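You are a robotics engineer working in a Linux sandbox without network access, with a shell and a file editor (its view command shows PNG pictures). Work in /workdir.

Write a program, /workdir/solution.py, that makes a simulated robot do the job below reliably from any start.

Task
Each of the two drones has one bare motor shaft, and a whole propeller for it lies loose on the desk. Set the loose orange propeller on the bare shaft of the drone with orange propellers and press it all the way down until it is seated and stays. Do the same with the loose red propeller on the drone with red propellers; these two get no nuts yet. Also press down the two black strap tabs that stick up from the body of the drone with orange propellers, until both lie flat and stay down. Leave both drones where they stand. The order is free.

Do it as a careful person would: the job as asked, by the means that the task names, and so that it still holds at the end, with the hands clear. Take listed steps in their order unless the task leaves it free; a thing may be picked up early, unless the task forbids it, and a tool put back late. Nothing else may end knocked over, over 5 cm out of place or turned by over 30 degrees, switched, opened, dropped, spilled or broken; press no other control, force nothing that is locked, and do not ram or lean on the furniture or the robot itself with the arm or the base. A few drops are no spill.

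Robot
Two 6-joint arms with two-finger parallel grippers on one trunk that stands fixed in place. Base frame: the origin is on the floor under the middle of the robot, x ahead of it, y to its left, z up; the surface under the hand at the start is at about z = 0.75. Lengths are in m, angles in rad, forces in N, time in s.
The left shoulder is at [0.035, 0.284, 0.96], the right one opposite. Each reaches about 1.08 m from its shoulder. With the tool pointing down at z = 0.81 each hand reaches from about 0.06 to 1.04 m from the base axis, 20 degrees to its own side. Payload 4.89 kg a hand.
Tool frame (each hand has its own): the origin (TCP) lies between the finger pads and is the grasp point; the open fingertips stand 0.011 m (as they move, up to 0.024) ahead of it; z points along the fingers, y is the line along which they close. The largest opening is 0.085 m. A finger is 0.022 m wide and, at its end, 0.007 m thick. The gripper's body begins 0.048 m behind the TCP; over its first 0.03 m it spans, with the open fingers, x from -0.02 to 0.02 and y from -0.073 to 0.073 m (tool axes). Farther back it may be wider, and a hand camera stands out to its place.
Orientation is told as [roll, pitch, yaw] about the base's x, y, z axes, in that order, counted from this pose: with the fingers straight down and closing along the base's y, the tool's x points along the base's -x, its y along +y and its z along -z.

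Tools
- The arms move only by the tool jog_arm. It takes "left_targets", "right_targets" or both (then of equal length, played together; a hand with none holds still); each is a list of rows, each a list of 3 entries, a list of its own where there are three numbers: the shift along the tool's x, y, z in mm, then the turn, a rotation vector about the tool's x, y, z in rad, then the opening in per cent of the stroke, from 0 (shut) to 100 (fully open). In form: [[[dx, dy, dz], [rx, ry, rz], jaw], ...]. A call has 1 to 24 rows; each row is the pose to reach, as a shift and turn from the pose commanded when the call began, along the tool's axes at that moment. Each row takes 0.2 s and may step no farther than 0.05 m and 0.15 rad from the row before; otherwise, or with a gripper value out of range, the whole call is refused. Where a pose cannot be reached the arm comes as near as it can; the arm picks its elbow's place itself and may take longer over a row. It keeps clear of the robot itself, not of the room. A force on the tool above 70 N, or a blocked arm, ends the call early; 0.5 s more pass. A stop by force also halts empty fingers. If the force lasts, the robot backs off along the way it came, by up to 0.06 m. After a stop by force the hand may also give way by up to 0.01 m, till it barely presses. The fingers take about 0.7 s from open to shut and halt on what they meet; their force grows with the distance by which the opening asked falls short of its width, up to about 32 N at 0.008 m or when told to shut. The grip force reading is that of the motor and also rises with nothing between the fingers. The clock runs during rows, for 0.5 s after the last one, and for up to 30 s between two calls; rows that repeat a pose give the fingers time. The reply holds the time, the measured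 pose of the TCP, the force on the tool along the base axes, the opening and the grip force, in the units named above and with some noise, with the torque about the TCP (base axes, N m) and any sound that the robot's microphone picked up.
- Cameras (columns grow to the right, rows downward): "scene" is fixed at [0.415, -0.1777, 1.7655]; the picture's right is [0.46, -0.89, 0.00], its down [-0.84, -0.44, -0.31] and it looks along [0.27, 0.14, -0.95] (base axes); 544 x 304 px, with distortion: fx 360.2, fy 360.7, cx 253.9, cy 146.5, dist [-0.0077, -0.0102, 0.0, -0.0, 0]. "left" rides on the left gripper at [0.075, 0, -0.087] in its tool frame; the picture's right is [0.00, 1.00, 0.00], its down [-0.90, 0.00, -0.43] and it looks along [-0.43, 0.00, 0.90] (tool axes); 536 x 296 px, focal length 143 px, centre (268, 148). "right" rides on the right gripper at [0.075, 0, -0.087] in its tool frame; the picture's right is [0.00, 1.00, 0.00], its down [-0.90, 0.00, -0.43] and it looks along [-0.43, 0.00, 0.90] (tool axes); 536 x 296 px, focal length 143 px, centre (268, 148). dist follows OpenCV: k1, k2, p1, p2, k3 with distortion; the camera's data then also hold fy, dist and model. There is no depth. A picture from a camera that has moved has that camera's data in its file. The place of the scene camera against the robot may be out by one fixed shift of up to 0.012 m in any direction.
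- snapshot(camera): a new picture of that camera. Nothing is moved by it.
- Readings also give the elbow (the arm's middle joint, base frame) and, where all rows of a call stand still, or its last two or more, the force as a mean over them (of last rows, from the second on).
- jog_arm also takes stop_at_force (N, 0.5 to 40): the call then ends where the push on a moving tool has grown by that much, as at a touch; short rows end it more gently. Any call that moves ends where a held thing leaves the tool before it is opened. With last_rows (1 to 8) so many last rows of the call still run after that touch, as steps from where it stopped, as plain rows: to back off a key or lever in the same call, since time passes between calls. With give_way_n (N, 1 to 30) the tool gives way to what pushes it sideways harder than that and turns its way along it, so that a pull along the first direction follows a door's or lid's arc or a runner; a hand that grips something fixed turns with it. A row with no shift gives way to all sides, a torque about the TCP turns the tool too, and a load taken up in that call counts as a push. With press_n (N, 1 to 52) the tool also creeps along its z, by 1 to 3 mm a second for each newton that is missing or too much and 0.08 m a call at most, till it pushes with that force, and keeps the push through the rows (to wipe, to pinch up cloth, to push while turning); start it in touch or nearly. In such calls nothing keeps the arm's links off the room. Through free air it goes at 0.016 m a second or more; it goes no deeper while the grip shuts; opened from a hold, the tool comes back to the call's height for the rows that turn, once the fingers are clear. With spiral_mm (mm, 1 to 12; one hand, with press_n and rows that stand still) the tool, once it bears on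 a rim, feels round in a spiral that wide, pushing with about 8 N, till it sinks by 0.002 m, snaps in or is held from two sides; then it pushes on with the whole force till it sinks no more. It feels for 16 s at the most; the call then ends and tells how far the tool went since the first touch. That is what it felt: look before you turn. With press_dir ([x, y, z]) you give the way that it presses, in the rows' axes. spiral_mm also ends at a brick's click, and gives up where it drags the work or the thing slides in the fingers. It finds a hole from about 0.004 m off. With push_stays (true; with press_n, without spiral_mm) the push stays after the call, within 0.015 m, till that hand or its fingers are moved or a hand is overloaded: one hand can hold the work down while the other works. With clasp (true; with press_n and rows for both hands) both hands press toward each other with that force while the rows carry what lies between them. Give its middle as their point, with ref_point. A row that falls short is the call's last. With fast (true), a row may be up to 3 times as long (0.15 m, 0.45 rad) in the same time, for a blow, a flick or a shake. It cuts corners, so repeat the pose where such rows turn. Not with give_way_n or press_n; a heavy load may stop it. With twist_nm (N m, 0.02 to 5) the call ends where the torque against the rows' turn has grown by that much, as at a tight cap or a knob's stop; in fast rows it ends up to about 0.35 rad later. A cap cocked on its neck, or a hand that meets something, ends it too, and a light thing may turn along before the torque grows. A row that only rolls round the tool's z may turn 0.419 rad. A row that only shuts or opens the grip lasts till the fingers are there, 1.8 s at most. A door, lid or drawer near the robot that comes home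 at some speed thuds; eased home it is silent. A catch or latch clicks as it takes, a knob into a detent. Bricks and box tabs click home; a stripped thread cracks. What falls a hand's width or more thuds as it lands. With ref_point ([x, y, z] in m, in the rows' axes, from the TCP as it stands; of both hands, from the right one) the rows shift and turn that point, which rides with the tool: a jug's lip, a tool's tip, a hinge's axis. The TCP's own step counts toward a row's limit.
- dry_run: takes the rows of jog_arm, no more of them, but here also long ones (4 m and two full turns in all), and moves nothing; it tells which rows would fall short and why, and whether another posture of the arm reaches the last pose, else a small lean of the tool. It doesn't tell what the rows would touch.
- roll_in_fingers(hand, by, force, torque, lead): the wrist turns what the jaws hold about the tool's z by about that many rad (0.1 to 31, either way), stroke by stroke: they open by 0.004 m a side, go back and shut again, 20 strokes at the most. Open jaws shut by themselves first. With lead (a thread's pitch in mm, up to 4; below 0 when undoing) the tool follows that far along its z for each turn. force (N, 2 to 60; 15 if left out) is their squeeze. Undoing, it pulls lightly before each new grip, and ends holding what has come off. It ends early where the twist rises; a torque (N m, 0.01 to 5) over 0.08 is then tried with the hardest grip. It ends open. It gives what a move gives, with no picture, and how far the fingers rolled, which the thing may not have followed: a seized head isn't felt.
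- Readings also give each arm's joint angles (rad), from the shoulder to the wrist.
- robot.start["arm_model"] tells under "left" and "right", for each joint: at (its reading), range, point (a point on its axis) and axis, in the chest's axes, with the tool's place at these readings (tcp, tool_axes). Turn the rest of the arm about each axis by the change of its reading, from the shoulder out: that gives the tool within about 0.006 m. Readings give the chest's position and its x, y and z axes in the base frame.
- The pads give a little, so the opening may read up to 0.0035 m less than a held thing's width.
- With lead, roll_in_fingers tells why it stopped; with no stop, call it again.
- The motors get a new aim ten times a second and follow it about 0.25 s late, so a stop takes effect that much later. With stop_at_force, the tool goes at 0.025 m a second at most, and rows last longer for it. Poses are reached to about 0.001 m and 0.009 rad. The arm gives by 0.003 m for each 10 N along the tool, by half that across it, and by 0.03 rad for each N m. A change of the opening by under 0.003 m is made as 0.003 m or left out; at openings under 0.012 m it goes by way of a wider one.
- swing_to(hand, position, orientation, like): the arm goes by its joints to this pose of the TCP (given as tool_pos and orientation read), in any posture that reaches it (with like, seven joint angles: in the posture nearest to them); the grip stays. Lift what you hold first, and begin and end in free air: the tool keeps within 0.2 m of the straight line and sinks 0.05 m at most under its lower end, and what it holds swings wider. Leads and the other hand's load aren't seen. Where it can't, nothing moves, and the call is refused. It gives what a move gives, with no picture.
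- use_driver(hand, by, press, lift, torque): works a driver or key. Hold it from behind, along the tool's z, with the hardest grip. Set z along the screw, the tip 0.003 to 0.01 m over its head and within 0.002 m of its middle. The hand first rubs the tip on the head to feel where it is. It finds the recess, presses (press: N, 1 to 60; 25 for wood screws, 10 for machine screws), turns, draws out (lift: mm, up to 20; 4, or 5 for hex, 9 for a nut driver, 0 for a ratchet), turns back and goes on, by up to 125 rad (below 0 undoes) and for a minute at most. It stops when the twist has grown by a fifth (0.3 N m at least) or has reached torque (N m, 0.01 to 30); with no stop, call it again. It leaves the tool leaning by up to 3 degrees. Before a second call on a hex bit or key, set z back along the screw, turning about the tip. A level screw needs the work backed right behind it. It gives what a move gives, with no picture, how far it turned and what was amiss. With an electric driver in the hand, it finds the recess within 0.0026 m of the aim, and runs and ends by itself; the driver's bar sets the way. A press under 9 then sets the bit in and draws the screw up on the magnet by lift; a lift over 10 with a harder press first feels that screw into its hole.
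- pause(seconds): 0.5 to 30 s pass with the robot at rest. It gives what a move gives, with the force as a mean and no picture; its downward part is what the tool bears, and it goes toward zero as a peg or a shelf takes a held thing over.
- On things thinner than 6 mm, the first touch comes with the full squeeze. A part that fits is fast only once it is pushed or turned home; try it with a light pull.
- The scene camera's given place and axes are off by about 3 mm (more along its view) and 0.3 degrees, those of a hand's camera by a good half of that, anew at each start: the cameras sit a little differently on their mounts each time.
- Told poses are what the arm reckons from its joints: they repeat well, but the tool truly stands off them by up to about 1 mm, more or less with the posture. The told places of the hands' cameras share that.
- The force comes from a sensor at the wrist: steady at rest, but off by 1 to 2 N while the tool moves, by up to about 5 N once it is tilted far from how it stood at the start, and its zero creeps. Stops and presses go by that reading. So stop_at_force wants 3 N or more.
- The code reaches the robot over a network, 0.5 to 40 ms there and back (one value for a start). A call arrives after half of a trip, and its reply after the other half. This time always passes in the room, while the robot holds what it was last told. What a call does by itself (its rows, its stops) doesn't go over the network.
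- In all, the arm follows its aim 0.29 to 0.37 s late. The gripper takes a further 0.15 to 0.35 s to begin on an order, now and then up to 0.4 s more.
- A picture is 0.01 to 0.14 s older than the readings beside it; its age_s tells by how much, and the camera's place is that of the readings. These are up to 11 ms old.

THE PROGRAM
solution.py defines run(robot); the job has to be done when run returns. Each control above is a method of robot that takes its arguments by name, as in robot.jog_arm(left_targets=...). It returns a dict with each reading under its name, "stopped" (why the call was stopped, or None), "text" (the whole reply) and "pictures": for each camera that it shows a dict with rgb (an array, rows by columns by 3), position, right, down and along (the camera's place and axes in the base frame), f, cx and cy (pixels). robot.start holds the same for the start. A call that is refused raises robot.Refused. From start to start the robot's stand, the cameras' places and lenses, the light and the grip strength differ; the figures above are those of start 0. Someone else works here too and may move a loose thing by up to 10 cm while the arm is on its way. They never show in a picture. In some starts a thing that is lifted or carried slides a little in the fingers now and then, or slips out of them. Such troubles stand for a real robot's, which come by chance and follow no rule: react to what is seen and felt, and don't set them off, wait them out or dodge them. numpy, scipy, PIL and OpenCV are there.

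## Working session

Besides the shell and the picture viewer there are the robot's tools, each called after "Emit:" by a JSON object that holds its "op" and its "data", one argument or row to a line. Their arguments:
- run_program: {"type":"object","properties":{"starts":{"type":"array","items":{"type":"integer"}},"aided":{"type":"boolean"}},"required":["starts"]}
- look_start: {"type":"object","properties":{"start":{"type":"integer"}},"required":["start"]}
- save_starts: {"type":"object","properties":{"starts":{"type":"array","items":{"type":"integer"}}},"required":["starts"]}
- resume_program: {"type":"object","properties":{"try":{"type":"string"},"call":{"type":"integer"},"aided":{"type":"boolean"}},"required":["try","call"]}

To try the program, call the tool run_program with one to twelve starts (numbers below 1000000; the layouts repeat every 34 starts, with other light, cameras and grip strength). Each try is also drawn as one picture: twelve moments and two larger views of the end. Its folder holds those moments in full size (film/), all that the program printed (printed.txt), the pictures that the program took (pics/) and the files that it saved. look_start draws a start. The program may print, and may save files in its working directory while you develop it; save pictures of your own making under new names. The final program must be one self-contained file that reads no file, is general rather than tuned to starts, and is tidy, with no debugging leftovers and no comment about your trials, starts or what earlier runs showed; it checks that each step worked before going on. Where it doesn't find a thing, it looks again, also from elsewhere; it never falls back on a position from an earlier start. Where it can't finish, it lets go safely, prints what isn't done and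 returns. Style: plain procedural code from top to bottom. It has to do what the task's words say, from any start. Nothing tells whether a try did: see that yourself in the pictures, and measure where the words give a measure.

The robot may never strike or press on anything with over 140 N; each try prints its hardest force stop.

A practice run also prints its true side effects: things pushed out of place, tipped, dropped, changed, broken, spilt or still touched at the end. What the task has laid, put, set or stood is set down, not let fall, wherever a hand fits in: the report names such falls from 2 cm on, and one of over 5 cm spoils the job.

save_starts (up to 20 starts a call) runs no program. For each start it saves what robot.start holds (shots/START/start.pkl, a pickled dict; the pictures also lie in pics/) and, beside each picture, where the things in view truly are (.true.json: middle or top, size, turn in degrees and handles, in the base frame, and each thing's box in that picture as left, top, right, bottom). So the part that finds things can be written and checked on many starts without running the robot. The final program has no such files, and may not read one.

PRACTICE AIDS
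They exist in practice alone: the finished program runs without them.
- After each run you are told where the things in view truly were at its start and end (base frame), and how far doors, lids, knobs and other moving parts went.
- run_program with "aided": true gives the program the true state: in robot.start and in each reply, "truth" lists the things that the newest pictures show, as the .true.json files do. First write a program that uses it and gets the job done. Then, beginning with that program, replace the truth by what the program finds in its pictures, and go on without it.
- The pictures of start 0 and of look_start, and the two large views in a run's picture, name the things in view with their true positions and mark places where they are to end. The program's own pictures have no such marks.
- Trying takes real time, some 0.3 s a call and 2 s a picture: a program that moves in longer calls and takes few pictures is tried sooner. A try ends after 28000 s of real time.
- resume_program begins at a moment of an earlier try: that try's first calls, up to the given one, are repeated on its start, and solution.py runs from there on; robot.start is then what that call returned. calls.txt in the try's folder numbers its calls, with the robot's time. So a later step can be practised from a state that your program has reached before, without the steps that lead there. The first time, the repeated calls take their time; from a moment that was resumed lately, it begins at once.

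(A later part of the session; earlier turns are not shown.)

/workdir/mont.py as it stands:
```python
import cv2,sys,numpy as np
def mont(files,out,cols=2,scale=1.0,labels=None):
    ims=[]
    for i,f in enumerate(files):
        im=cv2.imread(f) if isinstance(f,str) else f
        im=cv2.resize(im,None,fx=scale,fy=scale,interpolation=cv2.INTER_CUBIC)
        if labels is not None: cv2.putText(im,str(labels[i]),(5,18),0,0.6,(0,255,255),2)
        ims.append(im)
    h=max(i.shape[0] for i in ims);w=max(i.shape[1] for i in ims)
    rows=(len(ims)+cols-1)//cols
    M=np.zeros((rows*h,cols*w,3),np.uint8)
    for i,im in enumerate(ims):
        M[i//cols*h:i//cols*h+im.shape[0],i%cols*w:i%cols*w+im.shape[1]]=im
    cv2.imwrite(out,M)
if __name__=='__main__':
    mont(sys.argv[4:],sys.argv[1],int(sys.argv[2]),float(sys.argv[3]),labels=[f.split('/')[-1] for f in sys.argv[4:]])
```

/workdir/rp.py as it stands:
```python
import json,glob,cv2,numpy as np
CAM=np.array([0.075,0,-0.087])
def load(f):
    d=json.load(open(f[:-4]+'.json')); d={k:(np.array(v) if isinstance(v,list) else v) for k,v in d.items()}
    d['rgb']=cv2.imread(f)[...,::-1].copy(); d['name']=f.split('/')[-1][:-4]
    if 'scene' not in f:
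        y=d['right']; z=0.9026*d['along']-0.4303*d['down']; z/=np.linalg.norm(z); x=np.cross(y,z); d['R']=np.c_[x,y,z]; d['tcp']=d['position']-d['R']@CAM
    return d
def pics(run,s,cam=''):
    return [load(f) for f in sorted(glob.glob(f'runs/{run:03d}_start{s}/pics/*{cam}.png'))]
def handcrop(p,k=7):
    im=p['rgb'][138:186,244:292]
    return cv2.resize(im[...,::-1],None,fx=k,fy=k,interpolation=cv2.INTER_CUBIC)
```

```bash
cd /workdir && for s in 9 14; do echo == $s; grep -v "tab\|pressed" runs/033_start$s/log.txt | cut -c1-150; done; grep -h "shaft\|held" runs/033_start1[0-3]/log.txt
```

```text
== 9
  drone [ 0.775  -0.0759 -0.1633] [0.06 0.98 0.96 0.96]
  drone [ 0.7705  0.1587 -0.1408] [0.82 0.27 0.73 0.91]
  drone [ 0.7758 -0.0741 -0.1745] [0.06 0.97 0.95 0.94]
  drone [ 0.7752 -0.0738 -0.1783] [0.05 0.98 0.96 0.94]
  propeller orange [ 0.6994375  -0.327975    0.49600536]
  shaft [ 694.8 -152.4  797.5] [0.2 0. ] 0.39 0.9
  hole [ 699.8 -326.8  756. ] [0.4 1.2] 0.37 0.89
  hole [ 699.5 -327.1  756.7] [-0.3 -0.3] 0.39 0.9
  floor 0.7527346580993179
  held [-0.8  1.6] 0.0136 18.0
    hand [178.23 268.42] 0.0136    bore [-0.18  0.11] 0.35 z 6.7
    hand [178.25 268.41] 0.0136    bore [-0.13  0.18] 0.38 z 4.9
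    hand [178.26 268.45] 0.0136    bore [0.73 0.07] 0.31 z 2.8
  probe right depth 8.2 True
    hand [178.15 268.3 ] 0.0136    bore [ 0.02 -0.04] 0.46 z -8.2
  press 20 corner -16.2 True 0.0136
  drone [ 0.7701  0.1595 -0.1558] [0.81 0.26 0.78 0.9 ]
  propeller red [0.71935    0.4288     0.81275804]
  shaft [717.2 260.  797.5] [-0.1 -0. ] 0.67 0.91
  floor 0.7500891626888165
  held [3.3 1.9] 0.0136 17.4
  STOP stopped in row 6 (left hand): the held thing left the tool; the commanded pose is now the measured one [0.7196 0.2619 0.8362] 0.0108
  drone [ 0.7705  0.1595 -0.1558] [0.83 0.12 0.75 0.9 ]
  propeller red [0.7409375  0.2590375  1.79639242]
  shaft [717.1 260.7 797.5] [-0.4  0.5] 0.58 0.58
  drone [ 0.7699  0.1591 -0.1633] [0.81 0.25 0.76 0.9 ]
  propeller red [0.81355    0.0218625  1.27538706]
  shaft [717.1 260.2 797.5] [-0.1  0.1] 0.57 0.92
  hole [818.2  16.8 756. ] [ 4.6 -5. ] 0.03 0.09
  drone [ 0.77    0.1592 -0.1595] [0.8  0.18 0.79 0.89]
  propeller red [0.7430125 0.2927125 1.3962634]
  shaft [717.1 260.2 797.5] [-0.2  0.1] 0.57 0.9
  hole [733.8 288.7 756. ] [-9.2 -4. ] 0.12 0.24
  drone [ 0.7701  0.1596 -0.1595] [0.81 0.18 0.73 0.9 ]
  propeller red [0.8140625  0.0186125  1.26913706]
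  shaft [717.2 260.  797.5] [-0.2  0.1] 0.57 0.92
  hole [817.1  14.3 756. ] [ 3.1 -4.3] 0.16 0.24
  drone [ 0.7703  0.1587 -0.1558] [0.81 0.25 0.71 0.91]
  propeller red [0.8084625  0.0311875  1.26913706]
  shaft [717.  259.9 797.5] [-0.2  0.2] 0.56 0.91
  hole [801.7  21.8 756. ] [-6.8 -9.4] 0.02 0.08
== 14
  drone [ 0.8277 -0.128  -0.1633] [0.13 0.97 0.96 0.94]
  drone [ 0.8197  0.1084 -0.1783] [0.85 0.14 0.73 0.93]
  drone [ 0.8284 -0.1265 -0.137 ] [0.13 0.88 0.92 0.92]
  drone [ 0.8281 -0.1264 -0.1483] [0.04 0.88 0.91 0.93]
  propeller orange [ 0.752925   -0.381425    0.50850536]
  shaft [ 747.8 -206.7  797.5] [0.2 0.1] 0.43 0.52
  hole [ 750.6 -380.5  756. ] [-2.3  0.9] 0.33 0.89
  hole [ 750.5 -380.6  757.1] [-0.1 -0.1] 0.39 0.91
  floor 0.7531347419411215
  held [2.2 2. ] 0.0136 18.2
    hand [180.05 266.91] 0.0136    bore [-0.78  0.2 ] 0.29 z 7.3
    hand [180.22 266.91] 0.0136    bore [0.44 0.27] 0.17 z 4.3
    hand [180.14 266.75] 0.0136    bore [-0.02  0.09] 0.4 z 2.7
  probe right depth 7.8 True
    hand [180.03 266.58] 0.0136    bore [ 0.47 -0.18] 0.43 z -7.8
  press 20 corner -16.1 True 0.0132
  drone [ 0.819   0.1083 -0.182 ] [0.85 0.17 0.72 0.93]
  propeller red [0.770175   0.37855    0.81900804]
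  shaft [766.2 208.6 797.5] [-0.2  0.2] 0.66 0.81
  floor 0.7495280820065884
  held [2.4 1.9] 0.0136 18.1
    hand [180.95 267.29] 0.0136    bore [0.04 0.44] 0.57 z 7.0
    hand [181.   267.28] 0.0136    bore [-0.02  0.44] 0.53 z 5.0
    hand [180.99 267.31] 0.0136    bore [-0.11 -0.51] 0.65 z 2.0
  probe left depth 4.9 False
    hand [180.93 267.28] 0.0136    bore [0.24 0.42] 0.5 z 6.5
    hand [180.98 267.23] 0.0136    bore [ 0.73 -0.16] 0.47 z 4.4
    hand [180.96 267.24] 0.0136    bore [-0.27 -0.11] 0.62 z 2.4
  probe left depth 5.1 False
    hand [181.18 267.51] 0.0136    bore [-0.31  0.64] 0.52 z -5.1
  press 20 corner -4.4 False 0.0136
  press 30 corner -6.4 False 0.0136
  shaft [ 744.  -208.1  797.5] [0.4 0. ] 0.41 0.92
  held [3.  1.7] 0.0135 18.2
  shaft [765.9 209.7 797.5] [-0.2 -0.2] 0.63 0.95
  held [2.4 2. ] 0.0135 18.0
  shaft [ 690.6 -203.   797.5] [0.2 0.2] 0.46 0.9
  held [-1.4  2. ] 0.0133 16.0
  shaft [713.6 208.6 797.5] [-0.3 -0.2] 0.62 0.86
  held [-1.1  2.1] 0.0136 16.0
  shaft [ 742.9 -255.5  797.5] [0.1 0.1] 0.5 0.88
  held [0.6 1.9] 0.0136 18.0
  shaft [766.1 159.9 797.5] [-0.1  0.2] 0.63 0.92
  held [2.6 2.3] 0.0136 18.3
  shaft [ 695.5 -154.8  797.5] [-0.   0.1] 0.38 0.85
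  held [1.2 1.7] 0.0135 5.1
  shaft [716.6 257.6 797.5] [-0.2  0. ] 0.72 0.91
  held [1.6 1.8] 0.0135 3.6
```

```bash
cd /workdir && python -c "
from rp import *
from mont import mont
P=[p for p in pics(33,14,'left') if abs(p['R'][2,2])<0.9]
ims=[];lab=[]
for p in P[2:12]:
    ims.append(cv2.resize(p['rgb'][100:230,198:338,::-1],None,fx=2.7,fy=2.7,interpolation=cv2.INTER_CUBIC)); lab.append(p['name'])
mont(ims,'view/a.png',5,1,lab)
P=[p for p in pics(33,9,'left')]
print([p['name'] for p in P])
"; sed -n '68,110p' runs/033_start14/calls.txt | tr '\n' ';'
```

```text
['000_left', '012_left', '015_left', '074_left', '076_left', '080_left', '085_left', '087_left', '092_left', '102_left', '105_left', '108_left', '116_left', '118_left', '121_left', '126_left', '129_left', '131_left', '135_left', '140_left', '143_left', '145_left', '149_left', '153_left', '156_left', '163_left', '166_left', '168_left', '175_left', '178_left', '182_left']
68 94.0 s jog_arm;69 94.0 s snapshot;70 96.6 s jog_arm;71 97.8 s jog_arm;72 97.9 s snapshot;73 99.8 s jog_arm;74 101.6 s jog_arm;75 106.2 s jog_arm;76 106.2 s snapshot;77 109.3 s jog_arm;78 109.3 s snapshot;79 111.5 s jog_arm;80 113.7 s jog_arm;81 115.0 s jog_arm;82 115.0 s snapshot;83 116.6 s jog_arm;84 118.4 s jog_arm;85 119.4 s jog_arm;86 119.5 s snapshot;87 120.5 s jog_arm;88 120.5 s snapshot;89 121.5 s jog_arm;90 121.5 s snapshot;91 123.8 s jog_arm;92 125.9 s jog_arm;93 125.9 s snapshot;94 126.9 s jog_arm;95 126.9 s snapshot;96 128.0 s jog_arm;97 128.0 s snapshot;98 130.4 s jog_arm;99 130.4 s snapshot;100 131.9 s jog_arm;101 133.3 s jog_arm;102 136.2 s jog_arm;103 138.2 s jog_arm;104 139.2 s jog_arm;105 141.8 s jog_arm;
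```

View /workdir/view/a.png

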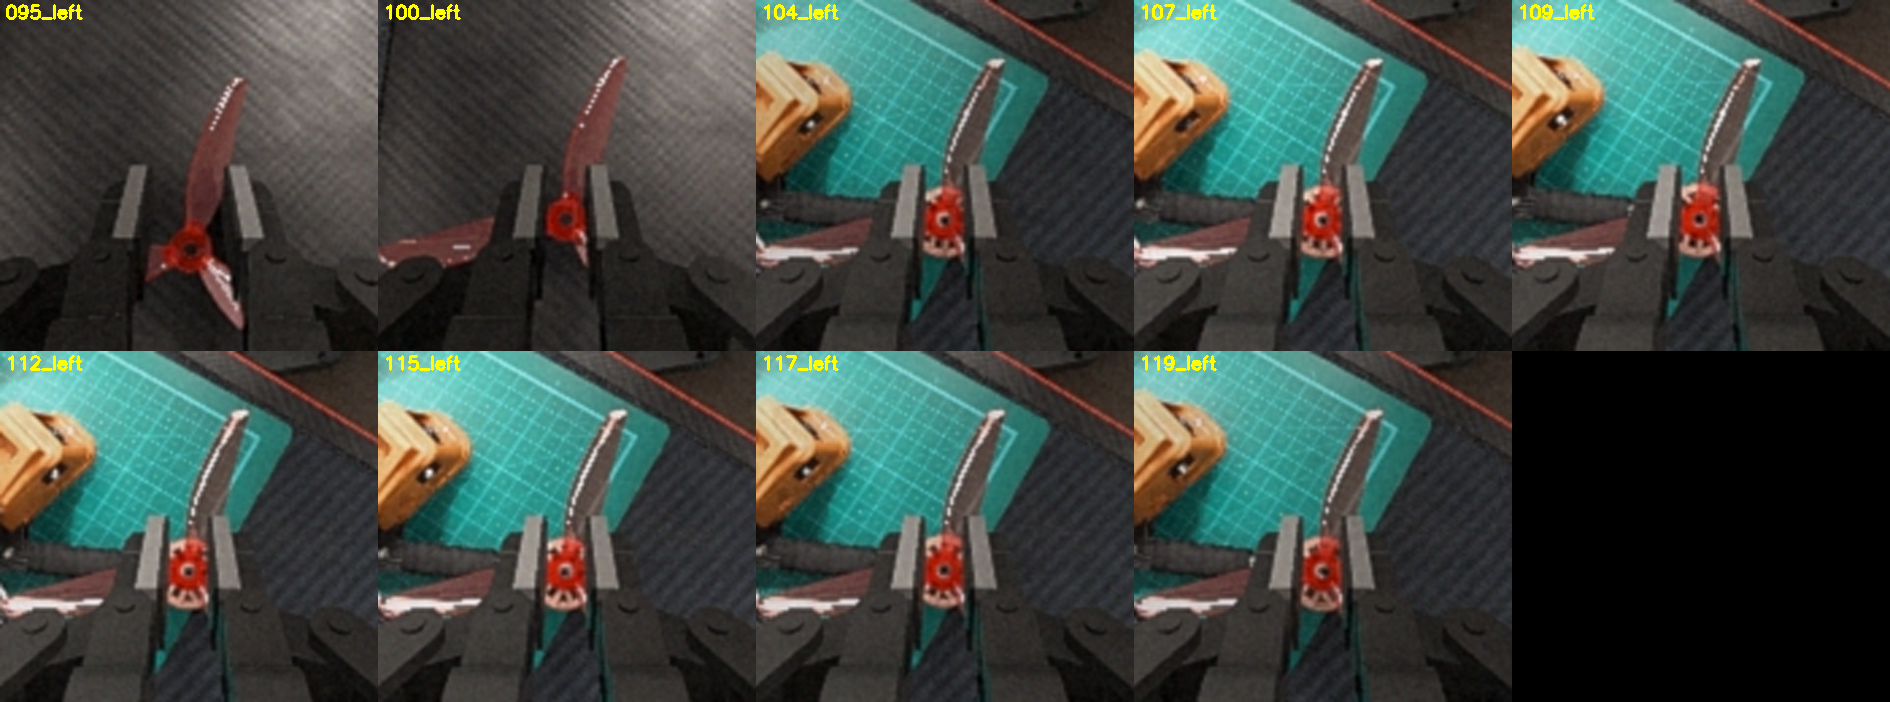

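```bash
cd /workdir && ls && cat -n sol.py | sed -n 1,330p
```

```text
base.py
crop.py
dev.py
e1.py
e10.py
e11.py
e12.py
e13.py
e14.py
e15.py
e16.py
e2.py
e20.py
e21.py
e22.py
e23.py
e24.py
e25.py
e26.py
e3.py
e4.py
e5.py
e6.py
e7.py
e8.py
e9.py
geo.py
lean.py
mk.sh
mont.py
pics
rp.py
runs
see.py
shots
sol.py
sol_v1.py
solution.py
start0
t1.py
t2.py
t3.py
t4.py
t5.py
t6.py
t7.py
t8.py
t9.py
truth.py
v1.py
view
vis.py
     1	"""Fits the loose orange and red propellers to their drones and presses the orange drone's strap tabs flat."""
     2	from types import SimpleNamespace
     3	
     4	import cv2
     5	import numpy as np
     6	from scipy import ndimage
     7	from scipy.spatial.transform import Rotation
     8	
     9	def log(*a, **k): f = open('log.txt', 'a'); print(*a, file=f, **k); f.close() #DEV
    10	UP = np.array([0.0, 0.0, 1.0])
    11	DESK = 0.75
    12	
    13	# The hand, in its tool frame.
    14	TOOL_DOWN = np.diag([-1.0, 1.0, -1.0])
    15	CAMERA = np.array([0.075, 0.0, -0.087])
    16	FINGERTIP = 0.024
    17	CORNER = np.array([-0.011, 0.0, FINGERTIP])  # The lowest edge of the fingertips while the hand leans.
    18	LEAN = 0.68  # At this pitch the camera looks straight down between the fingers at a held hub.
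    19	FREE_ROWS = 160  # Picture rows from here on show the fingers.
    20	
    21	# A propeller.
    22	HUB_HALF_HEIGHT = 0.004
    23	LOOSE_HEIGHT = DESK + 0.006
    24	HELD_WIDTH = (0.0127, 0.0145)
    25	TWIST = {'orange': -0.26, 'red': 0.26}  # The blades' slant lets the fingers farthest over the hub at this turn.
    26	
    27	# A drone, in its own frame: u toward the tail, v to the left of that.
    28	MOTORS = np.array([[-0.067, -0.091], [-0.067, 0.091], [0.067, -0.091], [0.067, 0.091]])
    29	MOUNT_AHEAD = 0.049
    30	MOUNTED_HEIGHT = DESK + 0.038
    31	SHAFT_TIP = DESK + 0.0475
    32	SEAT_DEPTH = 0.013
    33	STRAP_TOP = DESK + 0.07
    34	TABS = {'nose': (0.006, 0.018), 'tail': (0.051, -0.028)}
    35	
    36	TRAVEL_HEIGHT = DESK + 0.15
    37	GRIP = 13
    38	ATTEMPTS = 6
    39	PROBES = 8
    40	LOOKOUTS = [(0.78, -0.2), (0.78, 0.2), (0.78, -0.45), (0.78, 0.45), (0.62, -0.25), (0.62, 0.25), (0.78, 0.0)]
    41	
    42	
    43	# ---------------------------------------------------------------- geometry
    44	
    45	def heading(angle):
    46	    angle = np.asarray(angle, float)
    47	    return np.stack([np.cos(angle), np.sin(angle), np.zeros_like(angle)], -1)
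    48	
    49	
    50	def wrapped(angle, period=2 * np.pi):
    51	    return (angle + period / 2) % period - period / 2
    52	
    53	
    54	def at_height(place, height):
    55	    return np.array([place[0], place[1], height])
    56	
    57	
    58	def apart(a, b):
    59	    return np.linalg.norm(np.asarray(a)[..., :2] - np.asarray(b)[..., :2], axis=-1)
    60	
    61	
    62	def placed(poses, model):
    63	    """Where the points (u, v, z) of a model lie when it stands at the poses (x, y, angle)."""
    64	    x, y, angle = np.moveaxis(np.asarray(poses, float)[..., None, :], -1, 0)
    65	    u, v, z = np.asarray(model, float).T
    66	    cos, sin = np.cos(angle), np.sin(angle)
    67	    return np.stack([x + cos * u - sin * v, y + sin * u + cos * v, z + 0 * x], -1)
    68	
    69	
    70	def level_grid(middle, half_x, half_y, step):
    71	    x, y = (np.arange(-round(half / step), round(half / step) + 1) * step for half in (half_x, half_y))
    72	    return np.asarray(middle, float) + np.stack([*np.meshgrid(x, y, indexing='ij'), np.zeros((len(x), len(y)))], -1)
    73	
    74	
    75	def motor_places(pose, height):
    76	    return placed(pose, np.c_[MOTORS, np.full(4, height)])
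    77	
    78	
    79	def tool_axes(orientation):
    80	    return Rotation.from_euler('xyz', orientation).as_matrix() @ TOOL_DOWN
    81	
    82	
    83	# ---------------------------------------------------------------- seeing
    84	
    85	def channels(picture):
    86	    return np.moveaxis(picture['rgb'], 2, 0).astype(np.float32)
    87	
    88	
    89	def pixels(picture, points):
    90	    rays = np.asarray(points, float) - picture['position']
    91	    scale = picture['f'] / np.maximum(rays @ picture['along'], 1e-6)
    92	    return picture['cy'] - 0.5 + scale * (rays @ picture['down']), picture['cx'] - 0.5 + scale * (rays @ picture['right'])
    93	
    94	
    95	def sample(picture, image, points, order=1):
    96	    return ndimage.map_coordinates(image, pixels(picture, points), order=order, mode='nearest', prefilter=False)
    97	
    98	
    99	def in_view(picture, points):
   100	    row, column = pixels(picture, points)
   101	    return (row >= 0) & (row < FREE_ROWS) & (column >= 0) & (column < picture['rgb'].shape[1] - 1)
   102	
   103	
   104	def best_poses(score, tries, steps, spacing, count):
   105	    """The best few poses (x, y, angle) among the tries that lie well apart, each refined and with its score."""
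   106	    if len(tries) == 0:
   107	        return []
   108	    values = np.concatenate([score(part) for part in np.array_split(tries, len(tries) // 5000 + 1)])
   109	    around = np.stack(np.meshgrid(*[np.arange(-2, 3)] * 3), -1).reshape(-1, 3) * steps
   110	    found = []
   111	    while len(tries) and len(found) < count:
   112	        pose = tries[np.argmax(values)]
   113	        others = apart(tries, pose) > spacing
   114	        tries, values = tries[others], values[others]
   115	        for scale in (1, 1, 0.5, 0.25, 0.125):
   116	            pose = pose + scale * around[np.argmax(score(pose + scale * around))]
   117	        found.append((pose, score(pose[None])[0]))
   118	    return sorted(found, key=lambda entry: -entry[1])
   119	
   120	
   121	def best_place(score, guess, reach):
   122	    """The place level with the guess and within reach of it that scores best, with its score."""
   123	    step = 0.0006
   124	    while step > 2e-5:
   125	        tries = level_grid(guess, reach, reach, step).reshape(-1, 3)
   126	        values = score(tries)
   127	        guess, reach, step = tries[np.argmax(values)], step, step / 3
   128	    return guess, values.max()
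   129	
   130	
   131	def drones_in(picture):
   132	    """Poses where four dark arms and an orange camera mount show."""
   133	    red, green, blue = channels(picture)
   134	    orange, dark = np.clip(red - blue, 0, 80) / 80, -np.log(np.maximum(green, blue) + 20)
   135	    along = np.concatenate([np.linspace(0.42, 0.72, 5)[:, None] * motor for motor in MOTORS])
   136	    across = along[:, ::-1] * [1, -1] / np.linalg.norm(along, axis=1, keepdims=True)
   137	    arm_edges = [np.c_[np.r_[along + side * across, along - side * across], np.full(40, DESK + 0.012)]
   138	                 for side in (0.0035, 0.0105)]
   139	    rim = np.array([(-1, -0.5), (-1, 0.5), (1, -0.5), (1, 0.5), (-0.5, -1), (0.5, -1), (-0.5, 1), (0.5, 1)])
   140	    mount_edges = [np.c_[rim * half - [MOUNT_AHEAD, 0], np.full(8, DESK + 0.05)]
   141	                   for half in ((0.016, 0.012), (0.024, 0.020))]
   142	
   143	    def score(poses):
   144	        arms = np.subtract(*(sample(picture, dark, placed(poses, points)) for points in arm_edges))
   145	        mount = np.subtract(*(sample(picture, orange, placed(poses, points)) for points in mount_edges))
   146	        return 0.7 * np.tanh(arms / 0.6).mean(1) + 0.3 * mount.mean(1)
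   147	
   148	    grid = level_grid(at_height(picture['position'], DESK + 0.05), 0.3, 0.45, 0.004)
   149	    mounts = grid[cv2.blur(sample(picture, orange, grid) * in_view(picture, grid), (6, 6)) > 0.5]
   150	    angles = np.radians(np.arange(-180, 180, 5))
   151	    tries = mounts[:, None] + MOUNT_AHEAD * heading(angles)
   152	    tries[..., 2] = angles
   153	    return best_poses(score, tries.reshape(-1, 3), (0.002, 0.002, 0.03), 0.12, 3)
   154	
   155	
   156	def blade_points(height, aside=0.0):
   157	    blades = np.c_[np.zeros((3, 2)), np.radians([0, 120, 240])]
   158	    return placed(blades, [(u, aside, height) for u in np.linspace(0.018, 0.054, 7)]).reshape(-1, 3)
   159	
   160	
   161	def propellers_at(picture, hubs, height, count):
   162	    """Poses at or near these hub places where three blades show that are warmer than their surroundings."""
   163	    red, green, blue = channels(picture)
   164	    warm = red - 0.35 * (green + blue)
   165	    lines = [blade_points(height, aside) for aside in (-0.003, 0.003, -0.012, 0.012)]
   166	
   167	    def score(poses):
   168	        values = [sample(picture, warm, placed(poses, line)) for line in lines]
   169	        contrast = np.mean(values[:2], 0) - np.max(values[2:], 0)
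   170	        blades = np.tanh(contrast / 30).reshape(len(poses), 3, -1).mean(2)
   171	        return (blades.mean(1) + blades.min(1)) / 2
   172	
   173	    angles = np.radians(np.arange(0, 120, 8))
   174	    tries = np.c_[np.repeat(hubs[:, :2], len(angles), 0), np.tile(angles, len(hubs))]
   175	    return best_poses(score, tries, (0.0015, 0.0015, 0.05), 0.03, count)
   176	
   177	
   178	def propeller_colour(picture, poses, height):
   179	    points = placed(poses, blade_points(height))
   180	    _, green, blue = (sample(picture, channel, points) for channel in channels(picture))
   181	    return 'orange' if np.median((green - blue) / (green + blue + 20)) > 0.07 else 'red'
   182	
   183	
   184	def loose_propellers_in(picture, colour, drones):
   185	    """Poses of propellers of this colour that are not on a drone's motor, the clearest first."""
   186	    red, green, _ = channels(picture)
   187	    camera = picture['position']
   188	    grid = level_grid(at_height(camera, LOOSE_HEIGHT), 0.25, 0.45, 0.004)
   189	    redness = cv2.blur(sample(picture, red - green, grid), (7, 7))
   190	    likely = (redness > cv2.blur(redness, (31, 31)) + 4) & in_view(picture, grid)
   191	    for drone in drones.values():
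   192	        for motor in motor_places(drone.pose, MOUNTED_HEIGHT):
   193	            behind = camera + (motor - camera) * (camera[2] - LOOSE_HEIGHT) / (camera[2] - MOUNTED_HEIGHT)
   194	            likely &= apart(grid, behind) > 0.025
   195	    return [pose for pose, score in propellers_at(picture, grid[likely], LOOSE_HEIGHT, 4)
   196	            if score > 0.45 and propeller_colour(picture, pose, LOOSE_HEIGHT) == colour]
   197	
   198	
   199	def ring_centre(picture, images, guess, radius, reach):
   200	    """The centre about which the images are most nearly the same all round, and how nearly (0 to 1)."""
   201	    radii = np.linspace(0.1, 1, 12)
   202	    rings = radii[:, None, None] * radius * heading(np.arange(32) * np.pi / 16)
   203	    weights = np.sqrt(radii) / np.sqrt(radii).sum()
   204	
   205	    def score(centres):
   206	        between = within = 0
   207	        for image in images:
   208	            values = sample(picture, image, centres[:, None, None] + rings, 3)
   209	            means = values.mean(2)
   210	            between = between + (means - (means @ weights)[:, None]) ** 2 @ weights
   211	            within = within + values.var(2) @ weights
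   212	        return between / (between + within + 4.0)
   213	
   214	    return best_place(score, guess, reach)
   215	
   216	
   217	def dark_spot(picture, image, guess, reach, inner, outer):
   218	    """The place where a small circle is darkest against an evenly bright wider one, and by how much."""
   219	    circle = heading(np.arange(16) * np.pi / 8)
   220	
   221	    def score(centres):
   222	        middle, rim = (sample(picture, image, centres[:, None] + radius * circle, 3) for radius in (inner, outer))
   223	        return rim.mean(1) - 0.5 * rim.std(1) - middle.mean(1)
   224	
   225	    return best_place(score, guess, reach)
   226	
   227	
   228	def shaft_in(picture, guess):
   229	    """The tip of a bare shaft seen from above, or None."""
   230	    subdued = 40 * np.log(channels(picture) + 15)
   231	    motor, roundness = ring_centre(picture, subdued, guess, 0.018, 0.007)
   232	    tip, score = ring_centre(picture, [subdued.mean(0)], motor, 0.0042, 0.0012)
   233	    log('  shaft', np.round(tip * 1000, 1), np.round((tip - motor)[:2] * 1000, 1), round(roundness, 2), round(score, 2)) #DEV
   234	    return tip if roundness > 0.2 and score > 0.5 else None
   235	
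   236	
   237	def hole_in(picture, guess, reach):
   238	    """The hole of a propeller's hub seen from above, or None."""
   239	    red, green, _ = channels(picture)
   240	    spot, contrast = dark_spot(picture, np.log((red + 15) / (green + 15)), guess, reach, 0.0012, 0.0042)
   241	    hole, score = ring_centre(picture, [red - green], spot, 0.0048, 0.0006)
   242	    if score < 0.9 or contrast < 0.4: log('  hole', np.round(hole * 1000, 1), np.round((hole - guess)[:2] * 1000, 1), round(contrast, 2), round(score, 2)) #DEV
   243	    return hole if contrast > 0.1 and score > 0.65 else None
   244	
   245	
   246	def bore_behind(picture, hole):
   247	    """The dark middle of a shaft's tip as it shows through a hub's hole, or None."""
   248	    bore, contrast = dark_spot(picture, np.log(channels(picture)[0] + 15), at_height(hole, SHAFT_TIP), 0.0015, 0.0005, 0.0018)
   249	    log('    bore', np.round((bore - hole)[:2] * 1000, 2), round(contrast, 2), 'z %.1f' % (1000 * (hole[2] - HUB_HALF_HEIGHT - SHAFT_TIP))) #DEV
   250	    return bore if contrast > 0.08 else None
   251	
   252	
   253	def raised_tabs(picture, pose):
   254	    """The tabs whose white print does not face up, as it does when they lie flat."""
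   255	    grey = channels(picture).min(0)
   256	    raised = []
   257	    for name, (u, v) in TABS.items():
   258	        label, strap = (sample(picture, grey, placed(pose, level_grid([u, middle, STRAP_TOP], 0.005, half, 0.001).reshape(-1, 3)))
   259	                        for middle, half in ((0.85 * v, 0.012), (v - np.sign(v) * 0.03, 0.005)))
   260	        log('  tab', name, np.percentile(label, 75) - np.median(strap)) #DEV
   261	        if np.percentile(label, 75) < np.median(strap) + 50:
   262	            raised.append(name)
   263	    return raised
   264	
   265	
   266	# ---------------------------------------------------------------- moving
   267	
   268	def reading(arm, name):
   269	    return np.array(arm.state[f'{arm.side}_{name}'])
   270	
   271	
   272	def tool_pose(arm):
   273	    return reading(arm, 'tool_pos'), tool_axes(reading(arm, 'orientation'))
   274	
   275	
   276	def jog(arm, shifts, turns=None, **options):
   277	    """Plays rows given in the tool's axes and tells why they stopped early, if they did."""
   278	    turns = np.zeros((len(shifts), 3)) if turns is None else turns
   279	    rows = [[(1000 * np.asarray(shift, float)).tolist(), np.asarray(turn).tolist(), arm.opening]
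   280	            for shift, turn in zip(shifts, turns)]
   281	    arm.state = arm.robot.jog_arm(**{f'{arm.side}_targets': rows}, **options)
   282	    arm.parked = False
   283	    if arm.state['stopped'] and not options: log('  STOP', arm.state['stopped'], reading(arm, 'tool_pos'), reading(arm, 'grip_width')) #DEV
   284	    return arm.state['stopped']
   285	
   286	
   287	def move_to(arm, position, yaw, pitch=0.0, step=0.04, **options):
   288	    """Moves the tool on a straight line to a pose in the base frame."""
   289	    start = np.r_[reading(arm, 'tool_pos'), reading(arm, 'orientation')]
   290	    change = np.r_[position, 0.0, pitch, yaw] - start
   291	    count = int(np.ceil(max(np.linalg.norm(change[:3]) / step, np.linalg.norm(change[3:]) / 0.13, 1)))
   292	    path = [start + change * min(row / count, 1) for row in range(1, count + 2)]
   293	    for first in range(0, len(path), 24):
   294	        here, axes = tool_pose(arm)
   295	        poses = path[first:first + 24]
   296	        turns = [Rotation.from_matrix(axes.T @ tool_axes(pose[3:])).as_rotvec() for pose in poses]
   297	        if jog(arm, [axes.T @ (pose[:3] - here) for pose in poses], turns, **options):
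   298	            break
   299	    return arm.state['stopped']
   300	
   301	
   302	def shift(arm, change, step=0.02, **options):
   303	    """Shifts the tool by a vector of the base frame, in rows no longer than step."""
   304	    count = max(1, int(np.ceil(np.linalg.norm(change) / step)))
   305	    rows = np.minimum(np.arange(1, count + 2) / count, 1)[:, None] * change
   306	    return jog(arm, rows @ tool_pose(arm)[1], **options)
   307	
   308	
   309	def set_fingers(arm, opening):
   310	    arm.opening = float(opening)
   311	    jog(arm, np.zeros((5, 3)))
   312	
   313	
   314	def rise_to(arm, height):
   315	    missing = height - reading(arm, 'tool_pos')[2]
   316	    if missing > 0.002:
   317	        shift(arm, missing * UP, 0.015)
   318	
   319	
   320	def travel_to(arm, position, yaw, pitch=0.0, **options):
   321	    """Goes to a pose by a way that stays high until the tool is over it; the options hold for the last stretch."""
   322	    rise_to(arm, TRAVEL_HEIGHT)
   323	    if position[2] < TRAVEL_HEIGHT:
   324	        move_to(arm, at_height(position, TRAVEL_HEIGHT), yaw, pitch)
   325	    return move_to(arm, position, yaw, pitch, **options)
   326	
   327	
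   328	def corner_of(arm):
   329	    position, axes = tool_pose(arm)
   330	    return position + axes @ CORNER
```

```bash
cd /workdir && cat -n sol.py | sed -n 330,700p
```

```text
   330	    return position + axes @ CORNER
   331	
   332	
   333	def leaning_at(corner, yaw):
   334	    """The tool's position, yaw and pitch that put the leaning fingers' corner at a place."""
   335	    return corner - tool_axes([0, LEAN, yaw]) @ CORNER, yaw, LEAN
   336	
   337	
   338	def park(arm):
   339	    if not arm.parked:
   340	        rise_to(arm, TRAVEL_HEIGHT)
   341	        arm.opening = 100.0
   342	        move_to(arm, [0.58, 0.45 if arm.side == 'left' else -0.45, DESK + 0.28], 0.0)
   343	        arm.parked = True
   344	
   345	
   346	def arm_for(arms, place):
   347	    """The arm on this place's side, with the other one out of its way."""
   348	    side, other = ('left', 'right') if place[1] > 0 else ('right', 'left')
   349	    park(arms[other])
   350	    return arms[side]
   351	
   352	
   353	def look(arm):
   354	    return arm.robot.snapshot(camera=arm.side)['pictures'][arm.side]
   355	
   356	
   357	def look_down(arm, place, camera_height, yaw=0.0, pitch=0.09):
   358	    """A picture taken with the hand's camera straight above a place."""
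   359	    travel_to(arm, at_height(place, camera_height) - tool_axes([0, pitch, yaw]) @ CAMERA, yaw, pitch)
   360	    return look(arm)
   361	
   362	
   363	# ---------------------------------------------------------------- finding
   364	
   365	def examine_drone(arm, pose):
   366	    """What a view from above tells about the drone near this pose, or None if there is none."""
   367	    for _ in range(3):
   368	        picture = look_down(arm, pose, DESK + 0.30, wrapped(pose[2], np.pi))
   369	        near = [found for found, score in drones_in(picture) if score > 0.4 and apart(found, pose) < 0.13]
   370	        if not near:
   371	            return None
   372	        pose = near[0]
   373	        if apart(pose, picture['position']) < 0.015:
   374	            break
   375	    seen = [propellers_at(picture, motor[None], MOUNTED_HEIGHT, 1)[0] for motor in motor_places(pose, MOUNTED_HEIGHT)]
   376	    scores = np.array([score for _, score in seen])
   377	    log('  drone', np.round(pose, 4), np.round(scores, 2)) #DEV
   378	    if np.sum(scores > 0.45) < 2:
   379	        return None
   380	    colour = propeller_colour(picture, [blades for blades, score in seen if score > 0.45], MOUNTED_HEIGHT)
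   381	    return SimpleNamespace(pose=pose, colour=colour, mounted=scores, raised=raised_tabs(picture, pose))
   382	
   383	
   384	def find_drone(arms, colour, drones):
   385	    """Looks for the drone with propellers of this colour, first where it was last seen, and notes it in drones."""
   386	    if colour in drones:
   387	        last = drones.pop(colour)
   388	        drone = examine_drone(arm_for(arms, last.pose), last.pose)
   389	        if drone:
   390	            drones[drone.colour] = drone
   391	    for place in LOOKOUTS:
   392	        if colour in drones:
   393	            break
   394	        for pose, score in drones_in(look_down(arm_for(arms, place), place, DESK + 0.35)):
   395	            if score > 0.3 and colour not in drones and all(apart(pose, known.pose) > 0.1 for known in drones.values()):
   396	                drone = examine_drone(arm_for(arms, pose), pose)
   397	                if drone:
   398	                    drones[drone.colour] = drone
   399	    return drones.get(colour)
   400	
   401	
   402	def find_propeller(arms, colour, drones, first_place):
   403	    """The pose of the loose propeller of this colour, or None."""
   404	    for place in [first_place, *sorted(LOOKOUTS, key=lambda lookout: apart(lookout, first_place))]:
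   405	        found = loose_propellers_in(look_down(arm_for(arms, place), place, DESK + 0.33), colour, drones)
   406	        if found:
   407	            return found[0]
   408	    return None
   409	
   410	
   411	# ---------------------------------------------------------------- the strap tabs
   412	
   413	def press_tab(arm, pose, name):
   414	    """Folds a tab over with the shut fingers, coming from outside, and presses it onto its strap."""
   415	    u, v = TABS[name]
   416	    yaw = wrapped(pose[2], np.pi)
   417	    outside, over, onto = placed(pose, [(u, np.sign(v) * 0.095, STRAP_TOP + 0.008), (u, v, STRAP_TOP + 0.008),
   418	                                        (u, v, STRAP_TOP - 0.015)]) + FINGERTIP * UP
   419	    arm.opening = 0.0
   420	    travel_to(arm, outside, yaw)
   421	    move_to(arm, over, yaw, step=0.008, stop_at_force=12)
   422	    move_to(arm, onto, yaw, step=0.003, stop_at_force=6)
   423	    log('  pressed', name, reading(arm, 'tool_pos'), 'click' in arm.state['text']) #DEV
   424	    rise_to(arm, TRAVEL_HEIGHT)
   425	    arm.opening = 100.0
   426	
   427	
   428	def press_tabs(arms, drones):
   429	    for _ in range(3):
   430	        drone = drones.get('orange')
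   431	        if not drone or not drone.raised:
   432	            return
   433	        for name in drone.raised:
   434	            press_tab(arm_for(arms, drone.pose), drone.pose, name)
   435	        find_drone(arms, 'orange', drones)
   436	
   437	
   438	# ---------------------------------------------------------------- the propellers
   439	
   440	def holds_hub(arm):
   441	    return HELD_WIDTH[0] < reading(arm, 'grip_width') < HELD_WIDTH[1]
   442	
   443	
   444	def grasp_yaws(pose, colour, drones):
   445	    """The yaws at which the hand leans over the gap between two blades: first those clear of the drones."""
   446	    motors = np.concatenate([motor_places(drone.pose, DESK) for drone in drones.values()])
   447	
   448	    def awkwardness(yaw):
   449	        room = min(apart(motors, pose + reach * heading(yaw)).min() for reach in (0.03, 0.08))
   450	        return abs(yaw) + 50 * max(0.0, 0.1 - room)
   451	
   452	    return sorted(wrapped(pose[2] + np.radians([60, 180, 300]) + TWIST[colour]), key=awkwardness)
   453	
   454	
   455	def fitting_yaw(pose, shaft):
   456	    """A yaw at which the hand leans away from the drone's body."""
   457	    outward = np.arctan2(shaft[1] - pose[1], shaft[0] - pose[0])
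   458	    sideways = pose[2] + np.sign(wrapped(outward - pose[2])) * np.pi / 2
   459	    return min(wrapped(sideways + np.radians([-45, 0, 45])), key=abs)
   460	
   461	
   462	def sight_shaft(arm, guess, yaw):
   463	    """The tip of a bare shaft as the leaning, open hand sees it from close above, or None."""
   464	    arm.opening = 100.0
   465	    return shaft_in(look_down(arm, guess, SHAFT_TIP + 0.15, yaw, LEAN), guess)
   466	
   467	
   468	def held_hole(arm, picture, grip):
   469	    """Where the hole of the held hub is now, or None if the hub has left its place in the fingers."""
   470	    position, axes = tool_pose(arm)
   471	    return hole_in(picture, position + axes @ grip.hole, 0.003) if holds_hub(arm) else None
   472	
   473	
   474	def let_go(arm):
   475	    set_fingers(arm, 24)
   476	    rise_to(arm, TRAVEL_HEIGHT)
   477	
   478	
   479	def pick_up(arm, pose, yaw):
   480	    """Pinches a loose propeller's hub with the leaning fingers' corner and lifts it; gives the grip, or None."""
   481	    ahead = heading(yaw)
   482	    arm.opening = 28.0
   483	    hole = at_height(pose, LOOSE_HEIGHT)
   484	    if travel_to(arm, *leaning_at(at_height(hole - 0.013 * ahead, DESK + 0.03), yaw), stop_at_force=5):
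   485	        return None
   486	    hole = hole_in(look(arm), hole, 0.008)
   487	    if hole is None:
   488	        return None
   489	    touched = move_to(arm, *leaning_at(at_height(hole - 0.013 * ahead, DESK - 0.008), yaw), step=0.003, stop_at_force=4)
   490	    floor = corner_of(arm)[2]
   491	    hole = hole_in(look(arm), at_height(hole, floor + HUB_HALF_HEIGHT), 0.004)
   492	    log('  floor', floor) #DEV
   493	    if not touched or floor > DESK + 0.009 or hole is None:
   494	        return None
   495	    arm.opening = 20.0
   496	    move_to(arm, *leaning_at(at_height(hole + 0.001 * ahead, floor + 0.002), yaw), step=0.002)
   497	    set_fingers(arm, GRIP)
   498	    position, axes = tool_pose(arm)
   499	    expected = at_height(corner_of(arm) + 0.003 * ahead, floor + HUB_HALF_HEIGHT)
   500	    grip = SimpleNamespace(hole=axes.T @ (expected - position), taken_at=position, yaw=yaw)
   501	    if holds_hub(arm):
   502	        shift(arm, 0.012 * UP, 0.006)
   503	        hole = held_hole(arm, look(arm), grip)
   504	        if hole is not None:
   505	            position, axes = tool_pose(arm)
   506	            grip.hole = axes.T @ (hole - position)
   507	            log('  held', np.round(1000 * (hole - corner_of(arm)) @ np.array([ahead, UP]).T, 1), reading(arm, 'grip_width'), reading(arm, 'grip_force')) #DEV
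   508	            return grip
   509	    put_back(arm, grip)
   510	    return None
   511	
   512	
   513	def carry(arm, position, yaw, drones):
   514	    """Takes the held propeller to a pose, only as high up as the drones on the way ask for."""
   515	    way = np.linspace(reading(arm, 'tool_pos'), position, 20)
   516	    crosses = any(apart(way, drone.pose).min() < 0.095 for drone in drones.values())
   517	    height = leaning_at((STRAP_TOP + 0.03 if crosses else SHAFT_TIP + 0.013) * UP, yaw)[0][2]
   518	    rise_to(arm, height)
   519	    return move_to(arm, at_height(position, height), yaw, LEAN) or move_to(arm, position, yaw, LEAN)
   520	
   521	
   522	def put_back(arm, grip):
   523	    """Sets what the fingers still hold down where it was taken, and opens them."""
   524	    if reading(arm, 'grip_width') > 0.0008:
   525	        height = reading(arm, 'tool_pos')[2]
   526	        move_to(arm, at_height(grip.taken_at, height), grip.yaw, LEAN)
   527	        move_to(arm, grip.taken_at, grip.yaw, LEAN, step=0.005, stop_at_force=4)
   528	    let_go(arm)
   529	
   530	
   531	def misalignment(arm, grip):
   532	    """The level step from the held hub's hole to the shaft seen through it, or None if either is not seen."""
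   533	    picture = look(arm)
   534	    hole = held_hole(arm, picture, grip)
   535	    if hole is not None: log('    hand', np.round(pixels(picture, hole), 2), reading(arm, 'grip_width'), end='') #DEV
   536	    bore = None if hole is None else bore_behind(picture, hole)
   537	    return None if bore is None else at_height(bore - hole, 0.0)
   538	
   539	
   540	def hub_height(arm, grip):
   541	    """How far the held hub's underside is above the tip of a shaft."""
   542	    position, axes = tool_pose(arm)
   543	    return (position + axes @ grip.hole)[2] - HUB_HALF_HEIGHT - SHAFT_TIP
   544	
   545	
   546	def thread_onto(arm, grip):
   547	    """Lowers the held hub over the shaft below it, steering by the view through its hole; tells whether it went on."""
   548	    for _ in range(PROBES):
   549	        step = misalignment(arm, grip)
   550	        # The arm ignores very small steps, so each correction rides on a part of the way down.
   551	        for height in (0.0048, 0.0025):
   552	            if step is not None:
   553	                shift(arm, step + (height - hub_height(arm, grip)) * UP, 0.005)
   554	                step = misalignment(arm, grip)
   555	        if step is None:
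   556	            return False
   557	        if np.linalg.norm(step) < 0.0008:
   558	            depths = np.arange(0.0012, hub_height(arm, grip) + 0.009, 0.0012)
   559	            jog(arm, (step - depths[:, None] * UP) @ tool_pose(arm)[1], stop_at_force=3)
   560	            log('  probe', arm.side, 'depth %.1f' % (-1000 * hub_height(arm, grip)), arm.state['stopped'] is None) #DEV
   561	            if hub_height(arm, grip) < -0.005:
   562	                step = misalignment(arm, grip)
   563	                if step is not None and np.linalg.norm(step) < 0.0008:
   564	                    return True
   565	        shift(arm, (0.007 - hub_height(arm, grip)) * UP, 0.002)
   566	    return False
   567	
   568	
   569	def press_down(arm, force):
   570	    """Presses straight down and tells whether something was heard to snap home."""
   571	    jog(arm, np.zeros((4, 3)), press_n=force, press_dir=(-UP @ tool_pose(arm)[1]).tolist())
   572	    log('  press', force, 'corner %.1f' % (1000 * (corner_of(arm)[2] - SHAFT_TIP)), 'snap' in arm.state['text'], reading(arm, 'grip_width')) #DEV
   573	    return 'snap' in arm.state['text']
   574	
   575	
   576	def fit_propeller(arms, colour, drones):
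   577	    """Tells whether the loose propeller of this colour ended seated on its drone."""
   578	    last_seen = None
   579	    for attempt in range(ATTEMPTS):
   580	        drone = find_drone(arms, colour, drones)
   581	        if not drone:
   582	            return False
   583	        motor = motor_places(drone.pose, SHAFT_TIP)[np.argmin(drone.mounted)]
   584	        pose = find_propeller(arms, colour, drones, motor if last_seen is None else last_seen)
   585	        log('  propeller', colour, pose) #DEV
   586	        if pose is None:
   587	            continue
   588	        last_seen = pose
   589	        arm = arm_for(arms, (pose + motor) / 2)
   590	        yaw = fitting_yaw(drone.pose, motor)
   591	        shaft = sight_shaft(arm, motor, yaw)
   592	        if shaft is None:
   593	            continue
   594	        yaws = grasp_yaws(pose, colour, drones)
   595	        grip = pick_up(arm, pose, yaws[attempt // 2 % 2])
   596	        if not grip:
   597	            continue
   598	        over_shaft = shaft + (0.007 + HUB_HALF_HEIGHT) * UP - tool_axes([0, LEAN, yaw]) @ grip.hole
   599	        if carry(arm, over_shaft, yaw, drones) or not thread_onto(arm, grip):
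   600	            put_back(arm, grip)
   601	            continue
   602	        seated = press_down(arm, 20) or press_down(arm, 30)
   603	        let_go(arm)
   604	        return seated
   605	    return False
   606	
   607	
   608	def run(robot):
   609	    arms = {side: SimpleNamespace(robot=robot, side=side, state=robot.start, opening=100.0, parked=False)
   610	            for side in ('left', 'right')}
   611	    drones = {}
   612	    find_drone(arms, 'orange', drones)
   613	    find_drone(arms, 'red', drones)
   614	    press_tabs(arms, drones)
   615	    for colour in ('orange', 'red'):
   616	        print(colour, fit_propeller(arms, colour, drones), arms['left'].state['clock'], arms['right'].state['clock'])
   617	    for arm in arms.values():
   618	        park(arm)
```

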